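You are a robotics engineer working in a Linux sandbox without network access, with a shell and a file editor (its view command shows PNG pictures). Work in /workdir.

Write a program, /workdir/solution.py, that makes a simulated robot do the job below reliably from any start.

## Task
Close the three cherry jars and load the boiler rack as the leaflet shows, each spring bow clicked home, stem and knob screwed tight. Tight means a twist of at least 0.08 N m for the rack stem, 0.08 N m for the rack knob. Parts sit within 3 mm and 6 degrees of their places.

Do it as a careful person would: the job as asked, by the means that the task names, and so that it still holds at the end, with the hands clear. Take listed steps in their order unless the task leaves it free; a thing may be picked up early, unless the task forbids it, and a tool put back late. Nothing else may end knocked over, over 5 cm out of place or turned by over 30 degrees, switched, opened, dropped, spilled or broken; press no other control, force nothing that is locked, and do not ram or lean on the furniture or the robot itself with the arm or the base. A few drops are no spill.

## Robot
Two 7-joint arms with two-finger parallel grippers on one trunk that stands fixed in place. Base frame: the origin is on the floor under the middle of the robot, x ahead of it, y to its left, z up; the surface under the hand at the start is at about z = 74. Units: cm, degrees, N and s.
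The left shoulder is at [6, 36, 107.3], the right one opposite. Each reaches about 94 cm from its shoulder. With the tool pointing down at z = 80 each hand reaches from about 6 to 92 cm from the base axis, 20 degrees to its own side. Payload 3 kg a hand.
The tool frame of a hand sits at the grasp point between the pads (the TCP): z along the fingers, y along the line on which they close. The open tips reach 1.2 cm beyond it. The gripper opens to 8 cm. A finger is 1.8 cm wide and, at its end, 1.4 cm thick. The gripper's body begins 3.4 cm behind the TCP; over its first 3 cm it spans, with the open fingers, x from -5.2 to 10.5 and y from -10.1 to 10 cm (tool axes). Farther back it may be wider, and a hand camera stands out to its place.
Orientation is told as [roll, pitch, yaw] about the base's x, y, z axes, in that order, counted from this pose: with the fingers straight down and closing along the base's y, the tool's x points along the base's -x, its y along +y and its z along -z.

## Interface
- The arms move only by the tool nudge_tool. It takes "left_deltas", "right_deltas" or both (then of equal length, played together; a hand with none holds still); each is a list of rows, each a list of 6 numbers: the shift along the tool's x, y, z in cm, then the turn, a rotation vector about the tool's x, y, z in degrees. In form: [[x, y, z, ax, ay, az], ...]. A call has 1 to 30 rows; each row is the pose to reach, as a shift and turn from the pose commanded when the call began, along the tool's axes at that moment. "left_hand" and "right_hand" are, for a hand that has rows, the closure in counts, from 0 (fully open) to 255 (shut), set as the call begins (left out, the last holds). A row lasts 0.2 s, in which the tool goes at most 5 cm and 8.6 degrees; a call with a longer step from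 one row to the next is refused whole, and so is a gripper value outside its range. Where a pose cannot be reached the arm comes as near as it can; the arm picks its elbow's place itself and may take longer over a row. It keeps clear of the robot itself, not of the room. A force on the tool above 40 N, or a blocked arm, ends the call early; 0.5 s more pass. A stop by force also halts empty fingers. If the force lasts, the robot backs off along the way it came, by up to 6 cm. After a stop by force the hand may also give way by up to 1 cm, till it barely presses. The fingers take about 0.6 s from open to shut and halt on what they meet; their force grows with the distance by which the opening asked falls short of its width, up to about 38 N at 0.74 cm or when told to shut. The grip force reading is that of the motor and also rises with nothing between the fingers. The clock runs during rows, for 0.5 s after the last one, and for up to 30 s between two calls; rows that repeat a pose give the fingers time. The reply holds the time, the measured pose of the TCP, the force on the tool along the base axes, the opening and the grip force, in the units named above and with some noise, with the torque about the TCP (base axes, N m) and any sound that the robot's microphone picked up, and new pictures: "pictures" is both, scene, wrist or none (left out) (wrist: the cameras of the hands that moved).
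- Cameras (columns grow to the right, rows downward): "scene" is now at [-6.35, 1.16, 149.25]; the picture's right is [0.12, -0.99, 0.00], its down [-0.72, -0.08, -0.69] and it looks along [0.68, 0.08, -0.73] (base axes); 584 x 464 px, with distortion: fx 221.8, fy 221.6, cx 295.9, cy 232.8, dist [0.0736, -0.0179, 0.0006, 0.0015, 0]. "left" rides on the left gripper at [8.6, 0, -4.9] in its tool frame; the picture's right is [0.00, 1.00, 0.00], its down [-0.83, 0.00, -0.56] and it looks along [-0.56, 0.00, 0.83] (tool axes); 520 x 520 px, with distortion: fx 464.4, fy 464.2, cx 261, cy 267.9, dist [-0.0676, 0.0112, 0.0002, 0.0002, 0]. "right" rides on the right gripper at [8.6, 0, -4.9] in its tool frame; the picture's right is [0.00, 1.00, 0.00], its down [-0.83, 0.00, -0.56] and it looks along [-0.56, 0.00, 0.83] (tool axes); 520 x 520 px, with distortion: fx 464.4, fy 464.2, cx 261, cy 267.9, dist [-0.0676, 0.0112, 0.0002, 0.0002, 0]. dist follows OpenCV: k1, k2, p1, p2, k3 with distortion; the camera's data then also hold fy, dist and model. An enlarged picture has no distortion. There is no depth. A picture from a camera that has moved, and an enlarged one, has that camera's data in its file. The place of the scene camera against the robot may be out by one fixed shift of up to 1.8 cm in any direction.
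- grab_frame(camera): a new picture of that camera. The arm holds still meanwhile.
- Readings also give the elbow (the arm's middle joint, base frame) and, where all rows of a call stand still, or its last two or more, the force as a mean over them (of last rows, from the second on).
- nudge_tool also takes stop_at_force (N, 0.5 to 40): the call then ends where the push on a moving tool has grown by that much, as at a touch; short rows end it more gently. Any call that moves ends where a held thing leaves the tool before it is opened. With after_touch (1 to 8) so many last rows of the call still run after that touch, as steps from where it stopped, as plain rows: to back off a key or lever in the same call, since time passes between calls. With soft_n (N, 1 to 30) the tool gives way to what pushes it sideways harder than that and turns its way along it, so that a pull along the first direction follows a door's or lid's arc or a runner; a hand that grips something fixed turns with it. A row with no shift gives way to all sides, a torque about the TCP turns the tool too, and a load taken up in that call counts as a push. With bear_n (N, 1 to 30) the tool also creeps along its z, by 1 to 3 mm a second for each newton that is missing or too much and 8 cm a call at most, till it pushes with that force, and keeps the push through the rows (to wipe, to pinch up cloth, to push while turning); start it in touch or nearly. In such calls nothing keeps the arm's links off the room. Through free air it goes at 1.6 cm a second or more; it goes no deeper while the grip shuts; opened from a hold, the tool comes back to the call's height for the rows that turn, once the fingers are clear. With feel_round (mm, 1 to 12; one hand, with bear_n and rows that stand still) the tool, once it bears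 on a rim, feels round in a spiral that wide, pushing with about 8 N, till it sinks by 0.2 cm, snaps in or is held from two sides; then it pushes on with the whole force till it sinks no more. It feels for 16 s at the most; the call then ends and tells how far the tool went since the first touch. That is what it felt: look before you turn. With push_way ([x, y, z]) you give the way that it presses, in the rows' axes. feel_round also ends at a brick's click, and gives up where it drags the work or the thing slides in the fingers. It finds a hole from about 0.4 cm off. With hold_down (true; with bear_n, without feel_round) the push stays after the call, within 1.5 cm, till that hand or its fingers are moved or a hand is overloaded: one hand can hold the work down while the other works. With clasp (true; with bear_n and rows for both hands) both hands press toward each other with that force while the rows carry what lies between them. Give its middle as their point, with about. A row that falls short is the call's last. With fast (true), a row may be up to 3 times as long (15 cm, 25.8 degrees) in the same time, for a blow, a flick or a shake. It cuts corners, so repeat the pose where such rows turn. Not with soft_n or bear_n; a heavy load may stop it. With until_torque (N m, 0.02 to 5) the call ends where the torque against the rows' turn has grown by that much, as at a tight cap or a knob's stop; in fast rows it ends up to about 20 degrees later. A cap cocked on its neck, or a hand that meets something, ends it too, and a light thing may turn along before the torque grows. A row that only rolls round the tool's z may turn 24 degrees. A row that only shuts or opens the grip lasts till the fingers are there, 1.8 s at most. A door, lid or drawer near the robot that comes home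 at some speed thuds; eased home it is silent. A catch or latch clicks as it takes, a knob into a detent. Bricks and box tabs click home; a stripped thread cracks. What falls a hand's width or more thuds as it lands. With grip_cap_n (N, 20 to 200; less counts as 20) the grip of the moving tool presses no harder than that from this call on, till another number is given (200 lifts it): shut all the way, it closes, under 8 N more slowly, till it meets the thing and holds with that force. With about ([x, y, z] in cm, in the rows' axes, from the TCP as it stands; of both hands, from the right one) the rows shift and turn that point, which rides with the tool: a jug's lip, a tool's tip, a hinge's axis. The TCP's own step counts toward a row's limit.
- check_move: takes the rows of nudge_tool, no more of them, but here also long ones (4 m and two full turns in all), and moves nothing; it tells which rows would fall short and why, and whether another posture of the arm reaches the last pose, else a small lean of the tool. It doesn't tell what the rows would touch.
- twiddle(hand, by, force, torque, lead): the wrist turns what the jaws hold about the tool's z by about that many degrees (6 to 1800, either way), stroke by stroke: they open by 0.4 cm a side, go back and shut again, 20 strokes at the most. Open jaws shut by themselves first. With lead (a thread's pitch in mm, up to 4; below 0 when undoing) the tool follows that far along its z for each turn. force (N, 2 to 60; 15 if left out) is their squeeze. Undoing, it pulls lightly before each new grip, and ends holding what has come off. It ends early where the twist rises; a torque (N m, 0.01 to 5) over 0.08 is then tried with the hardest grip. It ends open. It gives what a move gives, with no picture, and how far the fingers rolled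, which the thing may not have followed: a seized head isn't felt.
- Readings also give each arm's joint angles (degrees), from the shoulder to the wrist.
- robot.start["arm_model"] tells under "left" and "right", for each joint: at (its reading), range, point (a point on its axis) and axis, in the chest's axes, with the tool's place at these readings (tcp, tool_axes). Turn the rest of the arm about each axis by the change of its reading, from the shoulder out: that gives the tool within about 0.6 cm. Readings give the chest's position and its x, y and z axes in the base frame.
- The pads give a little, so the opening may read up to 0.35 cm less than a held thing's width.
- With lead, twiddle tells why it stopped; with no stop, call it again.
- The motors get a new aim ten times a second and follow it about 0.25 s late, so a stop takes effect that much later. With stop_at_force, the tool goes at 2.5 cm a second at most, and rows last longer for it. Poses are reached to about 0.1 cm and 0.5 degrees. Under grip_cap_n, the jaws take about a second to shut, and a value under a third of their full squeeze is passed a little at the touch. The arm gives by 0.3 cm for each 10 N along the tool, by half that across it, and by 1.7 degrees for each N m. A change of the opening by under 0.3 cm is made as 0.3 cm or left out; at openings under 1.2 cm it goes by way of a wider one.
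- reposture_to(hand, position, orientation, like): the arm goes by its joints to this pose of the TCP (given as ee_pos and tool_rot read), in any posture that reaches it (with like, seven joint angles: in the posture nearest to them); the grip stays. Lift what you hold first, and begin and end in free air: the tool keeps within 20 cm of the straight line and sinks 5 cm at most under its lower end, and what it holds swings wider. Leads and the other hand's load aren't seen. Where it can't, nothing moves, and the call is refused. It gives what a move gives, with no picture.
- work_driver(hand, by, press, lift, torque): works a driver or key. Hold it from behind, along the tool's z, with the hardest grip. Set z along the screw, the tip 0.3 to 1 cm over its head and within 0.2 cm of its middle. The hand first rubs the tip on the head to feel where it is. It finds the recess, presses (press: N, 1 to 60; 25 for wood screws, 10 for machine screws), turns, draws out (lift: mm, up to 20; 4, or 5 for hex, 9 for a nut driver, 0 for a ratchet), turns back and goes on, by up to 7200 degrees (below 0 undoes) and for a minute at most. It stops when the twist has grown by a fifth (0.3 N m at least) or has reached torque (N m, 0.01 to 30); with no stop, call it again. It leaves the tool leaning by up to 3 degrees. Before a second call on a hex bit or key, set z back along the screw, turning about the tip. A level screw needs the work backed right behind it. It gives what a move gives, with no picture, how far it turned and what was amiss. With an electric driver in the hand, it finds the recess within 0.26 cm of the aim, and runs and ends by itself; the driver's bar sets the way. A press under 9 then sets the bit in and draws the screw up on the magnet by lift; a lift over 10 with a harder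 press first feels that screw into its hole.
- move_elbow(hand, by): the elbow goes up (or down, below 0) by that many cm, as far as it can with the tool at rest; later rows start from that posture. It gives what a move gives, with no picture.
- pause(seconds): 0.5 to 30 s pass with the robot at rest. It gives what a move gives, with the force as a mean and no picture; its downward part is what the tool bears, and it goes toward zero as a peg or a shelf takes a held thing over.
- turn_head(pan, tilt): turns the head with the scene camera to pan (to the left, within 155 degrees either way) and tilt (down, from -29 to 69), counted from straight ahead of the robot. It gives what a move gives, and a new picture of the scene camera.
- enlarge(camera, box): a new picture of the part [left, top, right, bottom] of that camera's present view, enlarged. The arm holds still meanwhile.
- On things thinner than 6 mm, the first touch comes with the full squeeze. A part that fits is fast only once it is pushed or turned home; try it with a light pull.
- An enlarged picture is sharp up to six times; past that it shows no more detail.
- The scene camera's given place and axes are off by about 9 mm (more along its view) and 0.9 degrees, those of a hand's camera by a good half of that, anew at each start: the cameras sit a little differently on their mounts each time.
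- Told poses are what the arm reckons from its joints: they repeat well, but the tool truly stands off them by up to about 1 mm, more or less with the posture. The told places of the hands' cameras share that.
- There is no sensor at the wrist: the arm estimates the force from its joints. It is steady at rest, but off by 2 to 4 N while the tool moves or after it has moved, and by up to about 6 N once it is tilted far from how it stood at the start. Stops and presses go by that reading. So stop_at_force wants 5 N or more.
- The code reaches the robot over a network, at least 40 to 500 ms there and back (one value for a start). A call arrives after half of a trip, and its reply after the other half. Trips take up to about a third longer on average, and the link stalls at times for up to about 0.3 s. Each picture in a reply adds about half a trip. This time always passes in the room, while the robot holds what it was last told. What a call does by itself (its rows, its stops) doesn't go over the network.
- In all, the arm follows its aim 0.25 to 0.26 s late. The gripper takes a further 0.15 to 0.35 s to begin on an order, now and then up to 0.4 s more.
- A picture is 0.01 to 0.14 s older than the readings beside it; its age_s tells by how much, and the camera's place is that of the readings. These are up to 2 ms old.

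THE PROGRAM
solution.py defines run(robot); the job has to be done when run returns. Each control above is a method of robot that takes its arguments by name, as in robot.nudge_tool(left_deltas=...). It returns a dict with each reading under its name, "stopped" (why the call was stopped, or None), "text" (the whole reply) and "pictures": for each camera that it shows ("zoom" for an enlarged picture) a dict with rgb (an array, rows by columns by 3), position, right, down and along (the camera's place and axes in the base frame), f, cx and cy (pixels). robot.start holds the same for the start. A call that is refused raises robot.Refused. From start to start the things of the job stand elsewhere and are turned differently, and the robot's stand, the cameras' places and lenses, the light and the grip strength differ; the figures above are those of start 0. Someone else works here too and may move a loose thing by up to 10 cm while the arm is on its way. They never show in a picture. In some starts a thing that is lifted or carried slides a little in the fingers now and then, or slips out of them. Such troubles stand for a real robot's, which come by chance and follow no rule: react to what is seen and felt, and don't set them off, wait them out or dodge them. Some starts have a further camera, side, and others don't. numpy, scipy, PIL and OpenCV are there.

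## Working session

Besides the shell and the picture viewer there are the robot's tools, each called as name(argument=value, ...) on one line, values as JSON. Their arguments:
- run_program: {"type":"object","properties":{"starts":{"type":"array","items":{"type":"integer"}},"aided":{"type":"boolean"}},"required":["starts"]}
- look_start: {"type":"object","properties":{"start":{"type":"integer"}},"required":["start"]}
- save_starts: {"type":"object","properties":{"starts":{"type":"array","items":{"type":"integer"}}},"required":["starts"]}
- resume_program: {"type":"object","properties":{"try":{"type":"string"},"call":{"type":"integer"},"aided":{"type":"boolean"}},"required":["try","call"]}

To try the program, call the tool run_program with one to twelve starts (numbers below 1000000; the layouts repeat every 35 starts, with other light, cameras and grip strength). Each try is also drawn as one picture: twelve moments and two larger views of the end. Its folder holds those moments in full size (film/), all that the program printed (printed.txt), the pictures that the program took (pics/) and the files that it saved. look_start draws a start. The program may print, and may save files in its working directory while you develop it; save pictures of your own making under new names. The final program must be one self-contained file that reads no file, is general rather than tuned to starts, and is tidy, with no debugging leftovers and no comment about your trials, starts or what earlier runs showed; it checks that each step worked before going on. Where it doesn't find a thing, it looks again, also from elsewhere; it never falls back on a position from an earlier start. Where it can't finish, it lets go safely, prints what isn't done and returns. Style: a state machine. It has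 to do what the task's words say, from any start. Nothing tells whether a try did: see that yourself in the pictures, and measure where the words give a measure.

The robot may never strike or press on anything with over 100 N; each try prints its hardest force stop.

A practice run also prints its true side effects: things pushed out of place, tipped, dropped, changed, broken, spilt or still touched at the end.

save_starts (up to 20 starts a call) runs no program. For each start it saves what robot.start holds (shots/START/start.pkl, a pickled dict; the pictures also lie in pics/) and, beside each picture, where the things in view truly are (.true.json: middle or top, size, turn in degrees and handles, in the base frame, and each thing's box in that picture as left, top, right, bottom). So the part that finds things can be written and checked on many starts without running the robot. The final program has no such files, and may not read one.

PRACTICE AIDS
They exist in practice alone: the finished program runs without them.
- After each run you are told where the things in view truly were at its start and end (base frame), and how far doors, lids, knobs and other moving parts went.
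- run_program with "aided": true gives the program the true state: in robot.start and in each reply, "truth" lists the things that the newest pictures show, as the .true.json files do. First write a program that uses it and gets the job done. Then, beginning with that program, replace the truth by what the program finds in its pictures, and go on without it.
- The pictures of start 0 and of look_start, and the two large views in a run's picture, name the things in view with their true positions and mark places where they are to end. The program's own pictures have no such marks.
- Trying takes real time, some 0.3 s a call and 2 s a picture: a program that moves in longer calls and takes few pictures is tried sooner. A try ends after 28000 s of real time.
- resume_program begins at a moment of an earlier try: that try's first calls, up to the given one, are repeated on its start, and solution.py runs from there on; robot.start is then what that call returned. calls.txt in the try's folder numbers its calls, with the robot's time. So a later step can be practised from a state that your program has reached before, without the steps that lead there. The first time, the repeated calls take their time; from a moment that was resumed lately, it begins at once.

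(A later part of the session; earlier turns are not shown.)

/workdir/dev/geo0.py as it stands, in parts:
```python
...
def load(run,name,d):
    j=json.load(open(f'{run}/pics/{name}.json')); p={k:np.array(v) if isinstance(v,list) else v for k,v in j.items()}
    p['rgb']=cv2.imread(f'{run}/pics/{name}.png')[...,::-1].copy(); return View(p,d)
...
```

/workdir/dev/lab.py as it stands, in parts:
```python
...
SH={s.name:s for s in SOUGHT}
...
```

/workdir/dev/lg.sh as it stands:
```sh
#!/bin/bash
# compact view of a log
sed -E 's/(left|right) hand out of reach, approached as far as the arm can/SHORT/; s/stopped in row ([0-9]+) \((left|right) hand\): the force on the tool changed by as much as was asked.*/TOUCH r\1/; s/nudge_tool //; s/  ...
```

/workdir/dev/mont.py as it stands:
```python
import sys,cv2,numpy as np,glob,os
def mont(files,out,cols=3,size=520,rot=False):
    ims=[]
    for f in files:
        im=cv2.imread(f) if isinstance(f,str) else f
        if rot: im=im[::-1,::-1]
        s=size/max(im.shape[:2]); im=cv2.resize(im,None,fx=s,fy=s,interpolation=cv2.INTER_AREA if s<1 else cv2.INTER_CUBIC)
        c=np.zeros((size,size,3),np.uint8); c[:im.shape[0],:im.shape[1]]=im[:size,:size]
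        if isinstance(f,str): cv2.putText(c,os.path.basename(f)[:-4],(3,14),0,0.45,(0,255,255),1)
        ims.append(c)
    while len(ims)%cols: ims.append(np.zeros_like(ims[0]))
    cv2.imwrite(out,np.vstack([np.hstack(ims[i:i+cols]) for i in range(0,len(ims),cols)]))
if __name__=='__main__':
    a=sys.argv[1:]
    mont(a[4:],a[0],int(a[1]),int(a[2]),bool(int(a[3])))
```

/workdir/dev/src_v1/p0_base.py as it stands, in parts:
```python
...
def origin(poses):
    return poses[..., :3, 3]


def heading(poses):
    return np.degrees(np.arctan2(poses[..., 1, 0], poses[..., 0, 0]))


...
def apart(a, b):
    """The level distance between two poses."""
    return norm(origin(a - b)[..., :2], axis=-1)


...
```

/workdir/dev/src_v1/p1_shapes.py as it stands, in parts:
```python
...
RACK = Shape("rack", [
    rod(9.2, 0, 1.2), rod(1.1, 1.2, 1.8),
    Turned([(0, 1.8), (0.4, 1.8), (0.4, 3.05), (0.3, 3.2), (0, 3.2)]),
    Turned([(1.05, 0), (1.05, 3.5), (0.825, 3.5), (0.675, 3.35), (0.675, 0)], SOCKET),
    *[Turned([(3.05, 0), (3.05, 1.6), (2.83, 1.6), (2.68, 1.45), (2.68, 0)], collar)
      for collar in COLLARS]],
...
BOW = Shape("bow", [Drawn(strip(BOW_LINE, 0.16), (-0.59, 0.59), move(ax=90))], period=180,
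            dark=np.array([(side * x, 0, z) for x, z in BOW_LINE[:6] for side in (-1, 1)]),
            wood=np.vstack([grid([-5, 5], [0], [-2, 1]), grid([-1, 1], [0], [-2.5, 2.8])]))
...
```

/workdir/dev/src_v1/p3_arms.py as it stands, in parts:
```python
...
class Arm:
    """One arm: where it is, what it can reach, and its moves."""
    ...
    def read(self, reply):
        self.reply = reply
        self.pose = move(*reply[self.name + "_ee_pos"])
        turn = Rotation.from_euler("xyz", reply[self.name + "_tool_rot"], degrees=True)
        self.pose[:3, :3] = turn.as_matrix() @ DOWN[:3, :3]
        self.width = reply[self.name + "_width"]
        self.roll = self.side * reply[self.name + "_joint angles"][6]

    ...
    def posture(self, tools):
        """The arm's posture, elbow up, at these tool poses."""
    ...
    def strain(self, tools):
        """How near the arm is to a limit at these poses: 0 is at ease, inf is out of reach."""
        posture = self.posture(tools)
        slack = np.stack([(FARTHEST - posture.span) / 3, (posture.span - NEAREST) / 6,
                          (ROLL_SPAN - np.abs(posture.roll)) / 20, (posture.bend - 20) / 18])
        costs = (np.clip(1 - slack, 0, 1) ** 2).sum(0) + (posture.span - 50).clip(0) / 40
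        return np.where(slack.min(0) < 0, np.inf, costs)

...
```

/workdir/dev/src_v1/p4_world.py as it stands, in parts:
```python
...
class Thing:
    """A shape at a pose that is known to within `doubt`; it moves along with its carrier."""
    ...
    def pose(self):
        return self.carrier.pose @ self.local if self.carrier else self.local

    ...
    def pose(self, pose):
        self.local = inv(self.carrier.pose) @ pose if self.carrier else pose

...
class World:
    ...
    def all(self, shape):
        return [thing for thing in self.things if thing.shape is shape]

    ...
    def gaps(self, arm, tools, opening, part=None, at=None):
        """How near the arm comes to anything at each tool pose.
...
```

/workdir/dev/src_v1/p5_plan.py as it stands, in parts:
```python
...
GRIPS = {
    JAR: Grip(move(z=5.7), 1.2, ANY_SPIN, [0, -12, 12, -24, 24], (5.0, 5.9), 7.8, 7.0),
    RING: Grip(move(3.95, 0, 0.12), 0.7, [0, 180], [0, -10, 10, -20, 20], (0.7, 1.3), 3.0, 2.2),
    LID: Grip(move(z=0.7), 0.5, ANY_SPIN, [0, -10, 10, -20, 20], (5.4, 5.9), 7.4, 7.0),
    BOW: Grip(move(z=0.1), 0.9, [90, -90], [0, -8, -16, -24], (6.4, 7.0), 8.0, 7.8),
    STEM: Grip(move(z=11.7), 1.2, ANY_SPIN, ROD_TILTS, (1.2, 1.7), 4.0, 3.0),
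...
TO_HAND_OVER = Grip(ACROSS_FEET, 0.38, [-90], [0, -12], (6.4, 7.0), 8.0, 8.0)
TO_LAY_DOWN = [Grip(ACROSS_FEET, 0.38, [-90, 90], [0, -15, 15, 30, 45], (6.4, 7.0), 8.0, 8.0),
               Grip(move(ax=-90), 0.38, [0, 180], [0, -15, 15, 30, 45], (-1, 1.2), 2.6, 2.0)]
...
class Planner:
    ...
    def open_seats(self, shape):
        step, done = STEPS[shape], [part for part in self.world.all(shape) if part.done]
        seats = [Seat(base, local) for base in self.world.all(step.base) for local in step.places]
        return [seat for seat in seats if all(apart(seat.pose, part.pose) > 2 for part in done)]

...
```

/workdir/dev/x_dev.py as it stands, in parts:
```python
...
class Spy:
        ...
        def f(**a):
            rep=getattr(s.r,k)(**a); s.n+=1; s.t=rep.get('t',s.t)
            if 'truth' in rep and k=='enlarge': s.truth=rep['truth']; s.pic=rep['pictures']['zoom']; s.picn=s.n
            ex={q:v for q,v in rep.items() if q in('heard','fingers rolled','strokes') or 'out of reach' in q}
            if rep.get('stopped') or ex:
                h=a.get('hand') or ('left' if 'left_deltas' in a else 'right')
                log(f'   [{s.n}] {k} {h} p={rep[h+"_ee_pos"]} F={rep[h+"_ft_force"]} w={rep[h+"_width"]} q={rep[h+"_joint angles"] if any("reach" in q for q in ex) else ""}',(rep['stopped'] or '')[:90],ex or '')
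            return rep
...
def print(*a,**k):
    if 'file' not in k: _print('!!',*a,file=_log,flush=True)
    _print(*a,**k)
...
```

View /workdir/runs/030_start1/film.png

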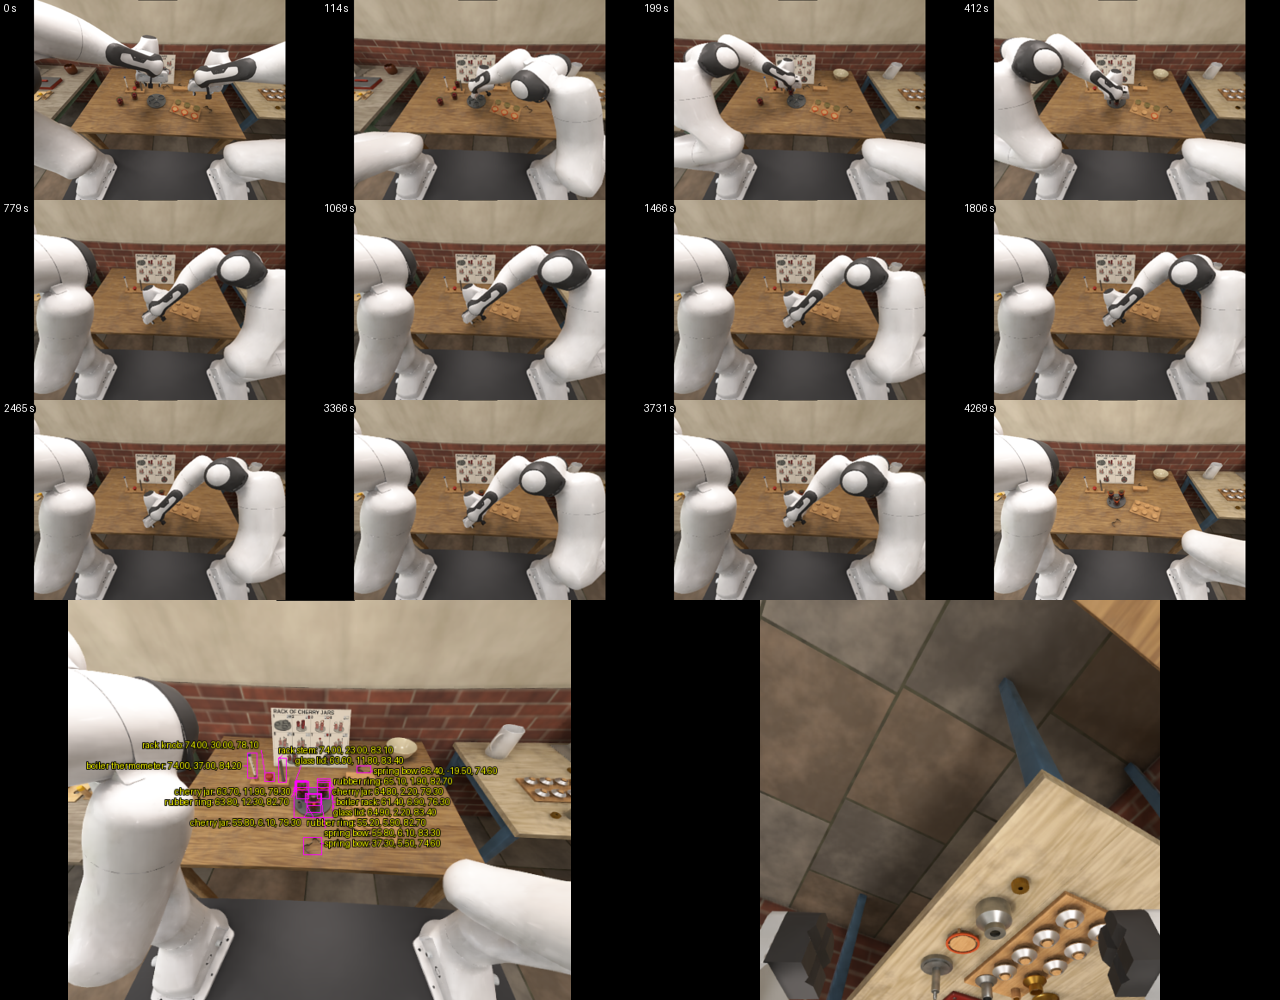

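```bash
cd /workdir; for d in runs/030*; do echo $d $(tail -n1 $d/log.txt) $(ls $d/pics | wc -l) $(stat -c '%y' $d/pics/$(ls $d/pics | head -1) | cut -c12-19) $(stat -c '%y' $d/pics/$(ls $d/pics | tail -1)| cut -c12-19) $(stat -c '%y' $d/log.txt| cut -c12-19); done; du -sh runs; df -h /workdir | tail -1; dev/lg.sh runs/030_start3/log.txt | tail -42
```

```text
runs/030_start1 cpu 808.384862421 1182 00:00:00 00:00:00 06:02:36
runs/030_start2 cpu 1007.352489779 1176 00:00:00 00:00:00 06:04:39
runs/030_start3 cpu 132.071595327 164 00:00:00 00:00:00 05:01:50
runs/030_start4 cpu 163.191324028 242 00:00:00 00:00:00 05:07:18
runs/030_start5 cpu 446.391338198 560 00:00:00 00:00:00 05:15:21
runs/030_start6 cpu 152.728724144 240 00:00:00 00:00:00 05:10:50
1.6G	runs
/dev/vda        252G  3.3G   78G   4% /
 [282] elbow right off [-9.83 21.66 11.76] roll 54 -> [-2.65 7.34 2.13] 10 moved [-.04 -.01 0. 0. 0. -0.]
 [286] held bow ok sup=.71/.71 sh=.60 mv[-.06 -.08 0.] err=[-.08 .09 .02] dyaw=.1 tilt=.3/0
 [286] rack ok sup=.63/.63 sh=.66 mv[-.01 .02 0.] err=[-.11 .05 .05] dyaw=-.4 tilt=.0/0
 [286] jar ok sup=.49/.50 sh=.70 mv[.04 .06 0.] err=[-.09 .07 0.] tilt=.0/0
 [289] held bow ok sup=.75/.75 sh=.60 mv[-.01 -.01 -0.] err=[-.07 0. .01] dyaw=-.6 tilt=.3/0
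 [289] rack ok sup=.66/.66 sh=.63 mv[-0. -0. 0.] err=[-.12 .05 .05] dyaw=-.4 tilt=.0/0
 [289] jar ok sup=.50/.50 sh=.74 mv[.01 0. 0.] err=[-.09 .07 0.] tilt=.0/0
[290] t=646.4 insert
 [291] left p=[62.12, 12.65, 84.6] F=[-3.6, 1.2, 2.6] w=6.73 {'heard': 'snap'}
[291] t=652.1 release
[293] t=656.5 check
 [295] rack ok sup=.63/.63 sh=.60 mv[-.02 .01 0.] err=[-.13 .06 .05] dyaw=-.4 tilt=.0/0
 [295] bow ok sup=.73/.74 sh=.98 mv[.05 .07 .05] err=[-.15 .04 -.05] dyaw=-.5 tilt=.3/0
[295] t=657.8 choose
!! choose: no hand can get at a bow
[295] t=657.8 recover
[297] t=666.0 choose
!! choose: no hand can get at a bow
[297] t=666.0 recover
[299] t=672.6 choose
!! choose: no hand can get at a bow
[299] t=672.6 recover
[301] t=679.1 choose
!! choose: no hand can get at a bow
[301] t=679.1 recover
[303] t=685.8 choose
!! choose: no hand can get at a bow
[303] t=685.8 recover
[305] t=692.4 choose
!! choose: no hand can get at a bow
[305] t=692.4 recover
[307] t=699.2 choose
!! choose: no hand can get at a bow
[307] t=699.2 recover
 [309] left p=[61.92, 12.66, 136.41] F=[-.7, -.5, 1.3] w=7.84 q=[23.2, 33.7, -2.6, 22.8, 2.4, 123.6, -167.0] {'SHORT': 'row 4 (row 4: the arm is stretched; short by .3 cm and .0 degrees)'}
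!! recover: the left arm fell short
[309] t=705.6 recover
 [311] left p=[61.92, 12.72, 136.45] F=[-.5, .1, .6] w=7.84 q=[23.2, 34.4, -2.6, 21.4, 2.5, 124.3, -167.0] {'SHORT': 'row 1 (row 1: the arm is stretched; short by .7 cm and .0 degrees)'}
!! recover: the left arm fell short
[311] t=708.0 let_go
!! Not in place: 2 x bow, 1 x stem, 1 x knob, 1 x thermometer.
cpu 132.071595327
```

```bash
cd /workdir; dev/lg.sh runs/030_start4/log.txt | grep -n -m1 "didn't go home"; dev/lg.sh runs/030_start4/log.txt | awk '/PLAN ring/{c++} c>=1' | head -100 | grep -v "rack ok" | cut -c1-170
```

```text
112:!! insert: the ring didn't go home
 PLAN ring at [45.75 -26.52 76.4] left cost=3.7 tilt=0 roll=-83 
[122] t=351.4 locate
 [128] ring ok sup=.81/.82 sh=.87 mv[.13 -.02 -.06] err=[.08 .04 -.06] dyaw=.3 tilt=.0/0
 [130] ring ok sup=.83/.83 sh=.83 mv[-.01 -.04 -.01] err=[.07 -.01 -.07] dyaw=.4 tilt=.0/0
[130] t=375.9 grasp
[135] t=387.6 carry
 [136] elbow left off [-8.31 -5.11 3.02] roll -19 -> [-3.54 -1.99 .75] -8 moved [-.01 .02 -.03 -0. .1 -0.]
 [138] held ring ok sup=.82/.82 sh=.93 mv[-.09 -.01 .02] err=[.08 .07 -.09] dyaw=.1 tilt=.6/1
 [138] jar ok sup=.65/.65 sh=.79 mv[.06 -.01 -0.] err=[.08 .03 -0.] tilt=.0/0
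 [141] held ring ok sup=.82/.82 sh=.93 mv[0. -0. 0.] err=[.13 0. -.07] dyaw=.1 tilt=.1/0
 [141] jar ok sup=.61/.60 sh=.82 mv[.01 .01 -0.] err=[.11 .02 -0.] tilt=.0/0
[142] t=402.0 insert
 [143] left p=[55.53, -5.84, 83.87] F=[1.3, .3, .9] w=1.08 TOUCH r8
 [144] left p=[55.52, -5.82, 83.87] F=[2.0, -.1, 2.5] w=1.08 TOUCH r4
!! insert: the ring didn't go home
[144] t=406.3 recover
[145] t=408.8 carry
 [147] held ring ok sup=.82/.82 sh=.93 mv[0. -0. 0.] err=[.09 .07 -.1] dyaw=-.5 tilt=.5/0
 [147] jar ok sup=.61/.61 sh=.77 mv[.01 .01 -0.] err=[.09 .04 -0.] tilt=.0/0
 [150] held ring ok sup=.83/.83 sh=.93 mv[0. -0. -0.] err=[.16 .09 -.07] dyaw=.5 tilt=.2/0
 [150] jar ok sup=.60/.60 sh=.81 mv[.01 -.01 -0.] err=[.11 .03 -0.] tilt=.0/0
 [153] held ring ok sup=.83/.83 sh=.93 mv[0. -0. 0.] err=[.05 0. -.07] dyaw=.2 tilt=.3/0
 [153] jar ok sup=.62/.62 sh=.81 mv[-.01 0. 0.] err=[.07 .02 -0.] tilt=.0/0
 [156] held ring ok sup=.83/.83 sh=.93 mv[-0. -0. -0.] err=[.06 0. -.11] dyaw=.2 tilt=.3/0
 [156] jar ok sup=.61/.61 sh=.81 mv[.01 -0. -0.] err=[.1 .02 -0.] tilt=.0/0
[157] t=429.1 insert
 [158] left p=[55.54, -5.88, 83.86] F=[2.5, -.7, -1.0] w=1.08 TOUCH r8
 [159] left p=[55.52, -5.82, 83.88] F=[2.3, -1.2, -.8] w=1.08 TOUCH r4
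!! insert: the ring didn't go home
[159] t=433.4 recover
[160] t=435.9 carry
 [162] held ring ok sup=.83/.83 sh=.93 mv[-0. -0. 0.] err=[.08 .02 -.08] dyaw=.2 tilt=.3/0
 [162] jar ok sup=.63/.63 sh=.77 mv[0. -.02 -0.] err=[.08 .11 -0.] tilt=.0/0
 [165] held ring ok sup=.83/.83 sh=.93 mv[0. -0. 0.] err=[.14 .02 -.06] dyaw=-.4 tilt=.3/0
 [165] jar ok sup=.61/.61 sh=.81 mv[0. -0. -0.] err=[.1 .11 -0.] tilt=.0/0
[166] t=447.0 insert
 [167] left p=[55.52, -5.83, 83.86] F=[.7, .0, 1.6] w=1.08 TOUCH r8
 [168] left p=[55.53, -5.82, 83.85] F=[1.2, -1.3, 2.6] w=1.08 TOUCH r4
!! insert: the ring didn't go home
[168] t=451.4 recover
[169] t=453.9 carry
 [171] held ring ok sup=.81/.81 sh=.93 mv[-0. -0. -0.] err=[.08 .01 -.08] dyaw=.4 tilt=.2/0
 [171] jar ok sup=.63/.63 sh=.77 mv[.01 -.01 -0.] err=[.11 .1 -0.] tilt=.0/0
 [174] held ring ok sup=.82/.82 sh=.93 mv[0. 0. 0.] err=[.12 -0. -.06] dyaw=.3 tilt=.2/0
 [174] jar ok sup=.60/.60 sh=.81 mv[.01 -0. -0.] err=[.13 .07 -0.] tilt=.0/0
[175] t=465.4 insert
 [176] left p=[55.56, -5.89, 83.87] F=[-.3, 1.2, -.1] w=1.08 TOUCH r9
 [177] left p=[55.56, -5.88, 83.87] F=[.8, .6, -.2] w=1.08 TOUCH r4
!! insert: the ring didn't go home
[177] t=469.8 recover
[178] t=472.4 carry
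 [180] held ring ok sup=.81/.81 sh=.93 mv[-0. -0. 0.] err=[.11 .03 -.1] dyaw=.3 tilt=.3/0
 [180] jar ok sup=.61/.61 sh=.77 mv[-0. 0. -0.] err=[.11 .11 -0.] tilt=.0/0
 [183] held ring ok sup=.83/.83 sh=.93 mv[0. -0. 0.] err=[.08 .03 -.01] dyaw=.3 tilt=.2/0
 [183] jar ok sup=.61/.61 sh=.81 mv[-0. -0. -0.] err=[.12 .07 -0.] tilt=.0/0
 [186] held ring ok sup=.84/.84 sh=.93 mv[-0. 0. 0.] err=[.08 .04 -.03] dyaw=.3 tilt=.2/0
 [186] jar ok sup=.60/.60 sh=.81 mv[0. -0. -0.] err=[.13 .09 -0.] tilt=.0/0
[187] t=487.9 insert
 [188] left p=[55.51, -5.87, 83.87] F=[-.7, -.3, 1.6] w=1.08 TOUCH r8
 [189] left p=[55.52, -5.87, 83.87] F=[-1.4, -.4, 1.8] w=1.08 TOUCH r3
!! insert: the ring didn't go home
[189] t=491.9 recover
[190] t=494.5 carry
 [192] held ring ok sup=.81/.81 sh=.93 mv[-0. -0. 0.] err=[.11 .07 -.08] dyaw=.3 tilt=.3/0
 [192] jar ok sup=.65/.65 sh=.77 mv[-.01 0. -0.] err=[.11 .1 -0.] tilt=.0/0
 [195] held ring ok sup=.83/.83 sh=.93 mv[0. 0. 0.] err=[.1 .06 -.06] dyaw=.3 tilt=.3/0
 [195] jar ok sup=.61/.61 sh=.81 mv[0. -.01 -0.] err=[.11 .1 -0.] tilt=.0/0
 [198] held ring ok sup=.83/.83 sh=.93 mv[0. -0. -0.] err=[.1 .06 -.06] dyaw=.3 tilt=.3/0
 [198] jar ok sup=.61/.61 sh=.81 mv[-0. 0. -0.] err=[.11 .1 -0.] tilt=.0/0
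 [201] held ring ok sup=.83/.83 sh=.93 mv[0. 0. -0.] err=[.1 .06 -.07] dyaw=.3 tilt=.3/0
 [201] jar ok sup=.61/.61 sh=.80 mv[0. -0. -0.] err=[.13 .09 -0.] tilt=.0/0
[202] t=514.2 insert
 [203] left p=[55.57, -5.84, 83.89] F=[2.7, -.8, 1.4] w=1.08 TOUCH r8
 [204] left p=[55.57, -5.86, 83.87] F=[2.2, .5, 1.4] w=1.08 TOUCH r4
!! insert: the ring didn't go home
[204] t=518.5 recover
[205] t=521.2 carry
 [207] held ring ok sup=.81/.81 sh=.93 mv[-0. -0. 0.] err=[.08 .03 -.1] dyaw=.4 tilt=.3/0
 [207] jar ok sup=.62/.62 sh=.77 mv[-0. 0. -0.] err=[.12 .09 -0.] tilt=.0/0
 [210] held ring ok sup=.83/.83 sh=.93 mv[0. 0. 0.] err=[.08 .09 -.1] dyaw=.3 tilt=.2/0
 [210] jar ok sup=.59/.59 sh=.81 mv[0. -0. -0.] err=[.12 .09 -0.] tilt=.0/0
```

```bash
cd /workdir; dev/lg.sh runs/030_start5/log.txt | grep -n "left the tool" ; dev/lg.sh runs/030_start5/log.txt | awk '/PLAN lid/{c++} c>=1' | head -75 | cut -c1-170
```

```text
155: [210] left p=[59.72, 15.39, 88.61] F=[-.8, -.3, .7] w=3.43 stopped in row 11 (left hand): the held thing left the tool; the commanded pose is now the 
156:!! carry: stopped in row 11 (left hand): the held thing left the tool; the commanded pose is now the measured one
 PLAN lid at [59.08 -7.11 76.4] left cost=.8 tilt=0 roll=48 
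[199] t=471.1 locate
 [201] lid ok sup=.58/.58 sh=1.00 mv[.08 -.01 -0.] err=[.16 -.01 -0.] tilt=.0/0
 [203] lid ok sup=.55/.55 sh=.89 mv[0. .02 .02] err=[.16 .01 .02] tilt=.0/0
[203] t=481.5 grasp
[208] t=492.3 carry
 [210] left p=[59.72, 15.39, 88.61] F=[-.8, -.3, .7] w=3.43 stopped in row 11 (left hand): the held thing left the tool; the commanded pose is now the 
!! carry: stopped in row 11 (left hand): the held thing left the tool; the commanded pose is now the measured one
[210] t=50.5 recover
[211] t=502.8 search
 missing ['bowl']
[214] t=508.4 choose
[214] t=508.4 review
 [216] lid ok sup=.39 sh=.93 mv[.23 .34 -0.] err=[-1.29 8.67 -0.] tilt=.0/0
[216] t=511.4 choose
 PLAN lid at [59.01 -6.83 76.4] left cost=.8 tilt=0 roll=-42 
[216] t=511.4 locate
 [218] lid FAIL sup=.28/.28W sh=.86 mv[.12 .08 -.03] err=[-1.17 8.75 -.03] tilt=.0/0
[219] t=52.1 search
 missing ['bowl']
[225] t=528.4 choose
[225] t=528.4 review
 [227] lid ok sup=.36 sh=.86 mv[.61 .02 -0.] err=[-.75 8.57 -0.] tilt=.0/0
[227] t=532.2 choose
 PLAN lid at [59.55 -6.93 76.4] left cost=.8 tilt=0 roll=-12 
[227] t=532.2 locate
 [229] lid FAIL sup=.28/.27W sh=.87 mv[.16 .19 .01] err=[-.59 8.76 .01] tilt=.0/0
[230] t=541.2 search
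 missing ['bowl']
[236] t=55.7 choose
[236] t=55.7 review
 [238] lid ok sup=.39 sh=.87 mv[.57 -.05 -0.] err=[-.82 8.55 -0.] tilt=.0/0
[238] t=554.2 choose
 PLAN lid at [59.48 -6.95 76.4] left cost=.8 tilt=0 roll=-12 
[238] t=554.2 locate
 [240] lid FAIL sup=.28/.25W sh=.87 mv[.2 .17 .02] err=[-.62 8.72 .02] tilt=.0/0
[241] t=563.3 search
 missing ['bowl']
[247] t=572.7 choose
[247] t=572.7 review
 [249] lid ok sup=.34 sh=.87 mv[.57 .06 -0.] err=[-.8 8.64 -0.] tilt=.0/0
[249] t=576.3 choose
 PLAN lid at [59.5 -6.86 76.4] left cost=.8 tilt=0 roll=-12 
[249] t=576.3 locate
 [251] lid FAIL sup=.32/.28W sh=.87 mv[-.52 .19 .02] err=[-1.32 8.83 .02] tilt=.0/0
[252] t=585.3 search
 missing ['bowl']
[258] t=594.7 choose
[258] t=594.7 review
 [260] lid ok sup=.38 sh=.89 mv[.1 .08 -0.] err=[-1.29 8.67 -0.] tilt=.0/0
[260] t=598.2 choose
 PLAN lid at [59.01 -6.83 76.4] left cost=.8 tilt=0 roll=33 
[260] t=598.2 locate
 [262] lid ok sup=.34/.27W sh=.86 mv[-.28 -.11 .02] err=[-1.57 8.57 .02] tilt=.0/0
 [264] lid FAIL sup=.27/.27W sh=.85 mv[.14 .36 .01] err=[-1.43 8.93 .02] tilt=.0/0
[265] t=611.0 search
 missing ['bowl']
[269] t=618.6 choose
[269] t=618.6 review
 [271] lid FAIL sup=.32 sh=.86 mv[.1 -.02 -0.] err=[-.79 8.64 -0.] tilt=.0/0
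[271] t=621.4 search
 missing ['bowl']
[273] t=624.2 choose
[273] t=624.2 review
 [275] lid ok sup=.34 sh=.86 mv[.24 -.27 -0.] err=[-.75 8.43 -0.] tilt=.0/0
[275] t=626.9 choose
 PLAN lid at [59.55 -7.07 76.4] left cost=.8 tilt=0 roll=-42 
[275] t=626.9 locate
 [277] lid FAIL sup=.27/.25W sh=.87 mv[-.39 .36 -.01] err=[-1.14 8.79 -.01] tilt=.0/0
[278] t=636.0 search
 missing ['bowl']
[284] t=644.4 choose
[284] t=644.4 review
 [286] lid ok sup=.41 sh=.91 mv[.06 .06 -0.] err=[-1.32 8.65 -0.] tilt=.0/0
[286] t=648.0 choose
```

```bash
cd /workdir; dev/lg.sh runs/030_start6/log.txt | awk '/PLAN stem/{c++} c>=1' | cut -c1-190 | grep -v "rack ok"
```

```text
 PLAN stem at [76.27 36.09 76.] left cost=.5 tilt=0 roll=13 
[379] t=858.1 locate
 [381] stem ok sup=.71/.71 sh=1.00 mv[.03 -.06 -.01] err=[0. .03 -.01] tilt=.1/0
 [383] stem ok sup=.77/.77 sh=1.00 mv[.01 .02 -.01] err=[.02 .04 -.02] tilt=.2/0
[383] t=866.4 grasp
[388] t=878.1 carry
 [390] held stem ok sup=.76/.76 sh=.65 mv[.07 .06 -0.] err=[-.06 -.01 -0.] tilt=.5/0
 [393] held stem ok sup=.61/.61 sh=.65 mv[-.01 0. .01] err=[.02 .02 .02] tilt=.2/0
[394] t=892.6 insert
 [395] left p=[53.23, 22.12, 87.98] F=[-1.7, 1.2, -2.5] w=1.46 TOUCH r10
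[395] t=895.3 release
[395] t=895.3 tighten
 [396] twiddle left p=[53.26, 22.22, 87.76] F=[-.7, .2, -1.1] w=2.46 {'fingers rolled': 72.0, 'strokes': 6}
 [397] twiddle left p=[53.26, 22.18, 87.62] F=[-.3, -.1, .3] w=2.44 {'fingers rolled': 72.0, 'strokes': 6}
 [398] twiddle left p=[53.26, 22.16, 87.62] F=[-1.8, .2, 1.2] w=2.44 the twist at the wrist rose to the torque asked for {'fingers rolled': 2.0, 'strokes': 2}
[400] t=1011.2 check
 [402] stem ok sup=.61/.61 sh=1.00 mv[.01 -0. .01] err=[.01 -.01 .01] tilt=.1/0
[402] t=1012.5 choose
 PLAN knob at [76.34 43.09 76.] left cost=2.0 tilt=15 roll=134 
[402] t=1012.5 locate
 [405] knob ok sup=.75/.75 sh=1.00 mv[.07 -0. -.01] err=[.01 .09 -.01] tilt=.0/0
 [407] knob ok sup=.73/.73 sh=1.00 mv[-.02 .02 -0.] err=[-.01 .11 -.01] tilt=.0/0
[407] t=1024.3 grasp
[412] t=1034.8 carry
 [416] held knob ok sup=.70/.72 sh=.66 mv[.07 -.05 -.01] err=[-0. .04 .01] tilt=.5/0
 [416] stem ok sup=.71/.71 sh=1.00 mv[-.03 .04 0.] err=[.01 .05 0.] tilt=.0/0
 [419] held knob ok sup=.67/.67 sh=.67 mv[.03 -.01 .02] err=[-.01 .04 .04] tilt=.1/1
 [419] stem ok sup=.71/.71 sh=.96 mv[-0. 0. 0.] err=[-.02 .07 0.] tilt=.0/0
[420] t=1054.8 insert
 [421] left p=[53.19, 22.23, 92.75] F=[-.6, 2.3, 1.1] w=3.81 TOUCH r10
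[421] t=1057.5 release
[423] t=1061.1 regrip
[428] t=1071.6 tighten
 [429] twiddle left p=[53.26, 22.18, 92.38] F=[-2.1, 1.9, 1.0] w=5.85 {'fingers rolled': 72.0, 'strokes': 5}
 [430] twiddle left p=[53.25, 22.23, 92.13] F=[-.7, 1.1, -.6] w=5.85 {'fingers rolled': 72.0, 'strokes': 5}
 [431] twiddle left p=[53.21, 22.14, 91.94] F=[-2.2, 1.2, -.1] w=5.85 the twist at the wrist rose to the torque asked for {'fingers rolled': 675.0, 'strokes': 6}
[433] t=1244.1 check
 [435] knob ok sup=.68/.68 sh=1.00 mv[.03 -.03 .04] err=[.01 0. .04] tilt=.1/0
[435] t=1245.5 choose
 PLAN thermometer at [76.06 49.55 76.] left cost=.6 tilt=0 roll=34 
[435] t=1245.5 locate
 [438] thermometer ok sup=.77/.80 sh=.86 mv[.01 .34 .02] err=[-.24 -.02 .01] tilt=1.5/0
 [440] thermometer ok sup=.83/.84 sh=.84 mv[-.01 .12 .01] err=[-.26 .03 .03] tilt=1.3/0
[440] t=1256.5 grasp
[445] t=1267.8 carry
 [448] held thermometer ok sup=.65/.72 sh=.75 mv[-.15 -.06 .04] err=[.18 .08 0.] tilt=.4/2
 [451] held thermometer ok sup=.69/.69 sh=.75 mv[.36 .02 .01] err=[.37 .05 .02] tilt=1.5/1
 [454] held thermometer ok sup=.64/.71 sh=.75 mv[-.17 0. -.04] err=[.26 .11 .02] tilt=1.0/3
 [457] held thermometer ok sup=.66/.72 sh=.75 mv[-.18 -.02 .05] err=[.2 .11 .01] tilt=.2/1
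[459] t=1293.9 insert
 [460] left p=[59.41, 18.33, 93.65] F=[-.9, .3, .1] w=1.4 TOUCH r7
 [461] left p=[59.45, 18.35, 93.65] F=[-1.3, -.5, -.8] w=1.4 TOUCH r3
!! insert: the thermometer didn't go home
[461] t=1297.4 recover
[462] t=1299.8 carry
 [464] held thermometer ok sup=.65/.74 sh=.74 mv[-.07 .06 -.02] err=[.21 .1 -.02] tilt=.1/1
 [467] held thermometer ok sup=.68/.70 sh=.75 mv[.31 .03 -.02] err=[.37 .08 -.02] tilt=1.0/1
 [470] held thermometer ok sup=.74/.62W sh=.74 mv[-.71 -.09 .21] err=[.13 .04 .19] tilt=3.0/2
 [473] held thermometer ok sup=.74/.74 sh=.74 mv[-.05 -.01 .01] err=[.11 .1 .22] tilt=.3/1
[475] t=1317.7 insert
 [476] left p=[59.27, 18.31, 9.17] F=[-2.0, -.1, .1] w=1.4 TOUCH r24
[476] t=1323.2 release
[478] t=1326.9 check
 [480] thermometer ok sup=.80/.81 sh=.83 mv[.02 .04 .01] err=[.01 -.03 .01] tilt=.2/0
[480] t=1328.2 choose
[480] t=1328.2 let_go
!! The jars are closed and the rack is loaded.
cpu 152.728724144
```

```bash
cd /workdir; cat dev/lab.py; cat /tmp/t3.py | head -50; ls runs/020* -d; ls shots | tr '\n' ' '
```

```text
import glob,pickle,sys,time,json,os
sys.path.insert(0,'/workdir/dev')
for _p in sorted(glob.glob('/workdir/dev/src/p*.py')): exec(compile(open(_p).read(),_p,'exec'))
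from mont import mont
np.set_printoptions(precision=2,suppress=True,linewidth=170)
NAMES={'boiler rack':RACK,'cherry jar':JAR,'rubber ring':RING,'glass lid':LID,'spring bow':BOW,'rack stem':STEM,'rack knob':KNOB,'boiler thermometer':THERMOMETER}
def true_pose(t):
    s=NAMES[t['name']]; c=np.array(t['centre'],float); y=t['yaw']
    if s is RACK: return move(c[0],c[1],74,az=y+30)
    if s is RING: return move(*c,az=y)@move(-.5,0,-.1)
    if s is BOW: return move(*c,az=y)@move(ax=t['tilt'])@move(0,0,.93)
    return move(*c,az=y)@move(0,0,-t['size'][2]/2)
def draw(view,items,im=None,k=1):
    if im is None: im=cv2.resize((np.exp(view.logs+WOOD)-10).clip(0,255).astype(np.uint8)[...,::-1],None,fx=k,fy=k,interpolation=cv2.INTER_CUBIC).copy()
    for it in items:
        s=sight(view,it[0],it[1],it[2] if len(it)>2 else ())
        for u in (view.project(s.points)+.5)*k-.5: cv2.circle(im,tuple(int(x) for x in np.round(u*16)),12,(0,255,0),-1,cv2.LINE_AA,4)
    return im
def loadpic(f):
    j=json.load(open(f[:-4]+'.json')); j={k:(np.array(v) if isinstance(v,list) else v) for k,v in j.items()}; j['rgb']=cv2.imread(f)[...,::-1].copy(); return j

def load_survey(s):
    fs=sorted(glob.glob(f'/workdir/runs/*_start{s}/tiles.pkl')) or [f'/workdir/runs/007_start{s}/survey.pkl']
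    return pickle.load(open(fs[-1],'rb'))
def scene_error(views,T):
    """true scene camera error from the truth"""
    items=[(NAMES[t['name']],true_pose(t)) for t in T if t['name'] in ('boiler rack','rubber ring','cherry jar','rack knob','boiler thermometer','glass lid','rack stem')]
    V=View.from_above(views,(20,-75),(135,85)); cam=views[0].camera
    P=[];U=[]
    for sh,p in items:
        if sh in (LID,STEM): continue
        f=fit(V,sh,p,[4.5,4.5,0,0,0,4]); c=(sh.low+sh.high)/2 if sh is not RACK else [0,0,1.2]
        if f.support>.4: P.append(place(p,c)[0]); U.append(V.project(place(f.pose,c))[0])
    from scipy.optimize import least_squares
    sh_of=lambda x,v=None: cam@inv(motion(x))@inv(cam)
    x=least_squares(lambda x:np.r_[(V.project(place(sh_of(x),np.array(P)))-U).ravel(),x/2],np.zeros(6),loss='soft_l1').x
    for k in range(2):
        S=[sight(v,sh,sh_of(x)@p) for v in views for sh,p in items]; S=[s for s in S if len(s.points)>10]; back=inv(sh_of(x))
        x,sup=adjust(S,lambda t,v:sh_of(t)@back,np.array([6,6,6,4,4,4.]),x)
    return x,sup
def run_views(run):
    """call number -> picture file, for the enlarge calls of a run"""
    calls=[int(l.split()[0]) for l in open(f'/workdir/runs/{run}/calls.txt') if l.split()[-1]=='enlarge']
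    return dict(zip(calls,sorted(glob.glob(f'/workdir/runs/{run}/pics/*_zoom.png'),key=lambda f:int(os.path.basename(f).split('_')[0]))))
SH={s.name:s for s in SOUGHT}
def fit_view(f,files):
    v=View.of(loadpic(files[f['n']])); v.camera=f['camera']; v.screens=[(FINGER,q) for q in f['fingers']]; return v
exec(open('/workdir/dev/lab.py').read())
def truth_of(s):
    T=[]
    for f in sorted(glob.glob(f'shots/{s}/pics/*.true.json')):
        for t in json.load(open(f))['things']:
            if t['name'] in NAMES and not any(t['name']==u['name'] and t['centre']==u['centre'] for u in T): T.append(t)
    return T
class R: start=pickle.load(open('shots/0/start.pkl','rb'))
for s in map(int,sys.argv[1:]):
    o=load_survey(s); views=[View.of(p) for p in o['tiles']]; x,_=scene_error(views,o['truth'])
    V=View.from_above([View.of(p,motion(x)) for p in o['tiles']],(20,-75),(150,85)); W=World(); W.discover(V,(24,-65),(112,72),.1)
    arms=[Arm(R,n) for n in ('left','right')]; P=Planner(W,arms); P.table=V; print('== start',s,[sh.name for sh in SOUGHT if W.missing(sh)])
    for sh in STEPS:
        out=[]
        for k in range(7):
            parts=[p for p in W.all(sh) if not p.done]; seats=P.open_seats(sh)
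            if not parts or not seats: break
            t=time.time(); pl=P.plan(parts,seats); tilt=lean(pl.part.pose@pl.grasp)
            out.append('%s%s c%.1f t%d %.1fs'%(pl.arm.name[0],'>' if pl.then else '' if pl.seat.base else ' DETOUR%d'%(TO_LAY_DOWN+[pl.grip]).index(pl.grip),pl.cost,round(tilt),time.time()-t))
            if pl.then: m=P.meeting(pl); out[-1]+=' m%s'%origin(m); pl=pl.then
            pl.part.pose=pl.seat.pose; pl.part.done=bool(pl.seat.base)
        print('  ',sh.name,' | '.join(out))
runs/020_start10
runs/020_start2
runs/020_start3
runs/020_start4
runs/020_start5
runs/020_start6
runs/020_start7
runs/020_start8
runs/020_start9
0 1 10 11 12 13 14 15 16 17 18 19 2 3 4 5 6 7 8 9 
```

```bash
cd /workdir; cat > /tmp/d1.py <<'E'
exec(open('/workdir/dev/lab.py').read())
class R: start=pickle.load(open('shots/3/start.pkl','rb'))
F=pickle.load(open('runs/030_start3/fits.pkl','rb')); f=F[-1]
W=World(); W.things=[Thing(SH[n],p,.1) for n,p in f['screens']+[(f['shape'],f['pose'])]]
for t in W.things: t.done=apart(t.pose,W.all(RACK)[0].pose)<7 and t.shape is not RACK
arms=[Arm(R,n) for n in ('left','right')]; P=Planner(W,arms)
seats=P.open_seats(BOW); parts=[p for p in W.all(BOW) if not p.done]
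print([origin(s.pose) for s in seats],[origin(p.pose) for p in parts])
g=GRIPS[BOW]
for a in arms:
  for s in seats:
    T=s.pose@g.poses; print(a.name,'strain',a.strain(T).ravel(),'gaps',W.gaps(a,T.reshape(-1,4,4),g.release,parts[0],s.pose))
  for p in parts:
    T=(p.pose@TO_HAND_OVER.poses).reshape(-1,4,4); po=a.posture(T); print('  pick',a.strain(T),po.span,po.roll,W.gaps(a,T,8,p,p.pose))
E
python3 /tmp/d1.py
```

```text
[array([52.82,  9.3 , 84.13]), array([54.32, 18.71, 84.13])] [array([72.62, 17.05, 74.6 ]), array([ 78.14, -12.33,  74.6 ])]
left strain [0.16 0.35  inf  inf 0.16 0.05 0.   0.  ] gaps [4.12 4.18 4.12 4.01 2.71 1.61 1.07 0.46]
left strain [0.27 0.78  inf  inf  inf  inf  inf  inf] gaps [3.81 3.88 3.93 3.2  2.78 1.75 1.23 0.43]
  pick [0.25 0.76] [59.8  56.94] [ 86.97 105.04] [-0.1 -0.1]
  pick [inf inf] [78.63 78.52] [131.61 138.6 ] [-0.1 -0.1]
right strain [0.16 0.32  inf  inf 0.39 0.42 0.48 0.55] gaps [4.12 4.18 4.12 4.01 2.71 1.61 1.07 0.46]
right strain [ inf  inf  inf  inf 0.36 0.32 0.29 0.27] gaps [3.81 3.88 3.93 3.2  2.78 1.75 1.23 0.43]
  pick [ inf 1.43] [75.02 71.14] [-59.01 -61.92] [-0.1 -0.1]
  pick [0.4  0.47] [66.19 62.94] [-10.89   0.69] [-0.1 -0.1]
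```

```bash
cd /workdir; cat >> /tmp/d1.py <<'E'
for t in W.things:
    if not t.done: print(t.shape.name,origin(t.pose),round(heading(t.pose)))
allt=list(W.things)
for p in parts:
  for g in [TO_HAND_OVER]+TO_LAY_DOWN:
    T=(p.pose@g.poses).reshape(-1,4,4); W.things=allt; print('grip',W.gaps(arms[1],T,g.opening,p,p.pose))
    for t in allt:
        if t is p: continue
        W.things=[p,t]; gg=W.gaps(arms[1],T,g.opening,p,p.pose)
        if gg[0]<.3: print('    ',t.shape.name,origin(t.pose),gg)
E
python3 /tmp/d1.py | tail -n +14;  ls runs/030_start3/film; head -30 runs/030_start3/log.txt | cut -c1-150
```

```text
holder [56.24 36.6  74.  ] 103
stem [57.88 29.77 76.  ] 105
tray [ 49.63 -11.55  74.  ] 178
bow stand [68.35 -6.76 74.  ] -90
bow [72.62 17.05 74.6 ] 115
bow [ 78.14 -12.33  74.6 ] 141
grip [-0.1 -0.1]
     jar [61.89 12.67 75.2 ] [-0.1 -0.1]
     ring [61.85 12.69 82.6 ] [-0.1 -0.1]
     lid [61.89 12.79 82.85] [-0.1 -0.1]
grip [-0.1  -0.1  -0.1  -0.1  -1.61  0.45 -0.1  -0.1  -0.51 -0.1 ]
     jar [61.89 12.67 75.2 ] [-0.1  -0.1  -0.1   0.49  1.    1.2   1.99 -0.1  -0.1  -0.1 ]
     ring [61.85 12.69 82.6 ] [-0.1  -0.1  -0.1   0.16  1.    0.55  1.99 -0.1  -0.1  -0.1 ]
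     lid [61.89 12.79 82.85] [-0.1  -0.1  -0.1  -0.1   1.    1.14  1.99  0.13 -0.1  -0.1 ]
grip [-0.1  -0.1  -0.1  -0.1  -2.13 -0.1  -0.1  -0.1  -0.1  -0.1 ]
     leaflet [79.7  14.95 74.  ] [-0.1  -0.1  -0.1   0.28  0.79 -0.1  -0.1  -0.1  -0.1  -0.1 ]
     jar [61.89 12.67 75.2 ] [-0.1  -0.1  -0.1  -0.1  -0.1  -0.1  -0.1  -0.1  -0.1   0.23]
     ring [61.85 12.69 82.6 ] [-0.1 -0.1 -0.1 -0.1  1.  -0.1 -0.1 -0.1 -0.1  1. ]
     lid [61.89 12.79 82.85] [-0.1  -0.1  -0.1  -0.1   1.   -0.1  -0.1  -0.1   0.08  1.  ]
     bow [61.94 12.74 84.18] [-0.1   0.9  -0.1  -0.1  -0.1  -0.1  -0.1   0.9   2.37  1.  ]
grip [-0.1 -0.1]
     bow stand [68.35 -6.76 74.  ] [-0.1 -0.1]
grip [-0.1  -0.1   0.25 -0.1  -2.32 -0.1  -0.1  -0.1  -0.1  -0.1 ]
     bow stand [68.35 -6.76 74.  ] [-0.1  -0.1   0.25  0.38  0.34 -0.1   0.25 -0.1  -0.1  -0.1 ]
grip [-0.1  -0.1  -0.1  -0.1  -0.1  -0.1  -0.1  -0.1   1.78  1.  ]
     leaflet [79.7  14.95 74.  ] [-0.1  -0.1  -0.1  -0.1  -0.1  -0.1  -0.1  -0.1   1.78  1.  ]
00_0s.png
01_43s.png
02_78s.png
03_113s.png
04_151s.png
05_198s.png
06_250s.png
07_316s.png
08_391s.png
09_492s.png
10_608s.png
11_720s.png
[0] t=0 survey
   missing ['bowl']
[9] t=9.2 anchor
   [11] rack ok sup=0.75 sh=1.00 moved=[-0.5   1.68  0.93] err=[-0.15  0.08  0.98] dyaw=-0.6 tilt=0.0/0
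[11] t=37.5 choose
[11] t=37.5 calibrate
   calib [ 0.05 -0.19  0.94  0.15 -0.14 -0.29] misfit 0.021 err=[-0.09  0.05  0.05] dyaw=-0.4 tilt=0.0/0
[24] t=70.9 choose
[24] t=70.9 calibrate
   calib [ 0.24  0.16 -0.38 -0.17 -0.54  0.2 ] misfit 0.012 err=[-0.08 -0.03  0.05] dyaw=-0.3 tilt=0.0/0
[39] t=113.5 choose
[39] t=113.5 review
   [41] lid ok sup=0.72 sh=0.97 moved=[-0.94  0.28 -0.  ] err=[-0.11  0.01  0.  ] tilt=0.0/0
   [41] bow stand ok sup=0.70 sh=0.50 moved=[-0.53  0.09 -0.  ] 
   [41] bow ok sup=0.62 sh=1.00 moved=[-1.15  0.26  0.  ] err=[-0.23 -0.03  0.  ] dyaw=-0.1 tilt=90.0/90
   [41] bow ok sup=0.69 sh=0.96 moved=[-0.84 -0.06 -0.  ] err=[-0.14 -0.05 -0.  ] dyaw=0.3 tilt=90.0/90
[41] t=118.4 choose
[41] t=118.4 review
   [43] ring ok sup=0.78 sh=0.88 moved=[-0.27  0.07 -0.  ] err=[-0.04 -0.01 -0.  ] dyaw=1.1 tilt=0.0/0
   [43] ring ok sup=0.78 sh=0.90 moved=[-0.74  0.26  0.  ] err=[-0.09 -0.05 -0.  ] dyaw=1.1 tilt=0.0/0
   [43] ring ok sup=0.78 sh=0.93 moved=[-0.48  0.12 -0.  ] err=[-0.1  -0.03 -0.  ] dyaw=0.9 tilt=0.0/0
   [43] tray ok sup=0.73 sh=0.74 moved=[-0.52  0.04 -0.  ] 
   [43] lid ok sup=0.64 sh=0.97 moved=[-0.75 -0.05  0.  ] err=[-0.17 -0.1   0.  ] tilt=0.0/0
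   [43] lid ok sup=0.70 sh=0.61 moved=[-0.49 -0.2  -0.  ] err=[-0.13 -0.18 -0.  ] tilt=0.0/0
[43] t=121.9 choose
[43] t=121.9 review
   [46] bow ok sup=0.61 sh=1.00 moved=[ 0.07 -0.08  0.  ] err=[-0.22  0.06  0.  ] dyaw=-0.1 tilt=90.0/90
[46] t=132.9 choose
[46] t=132.9 review
   [48] jar ok sup=0.71 sh=1.00 moved=[ 0.29  0.14 -0.  ] err=[-0.05  0.08 -0.  ] tilt=0.0/0
```

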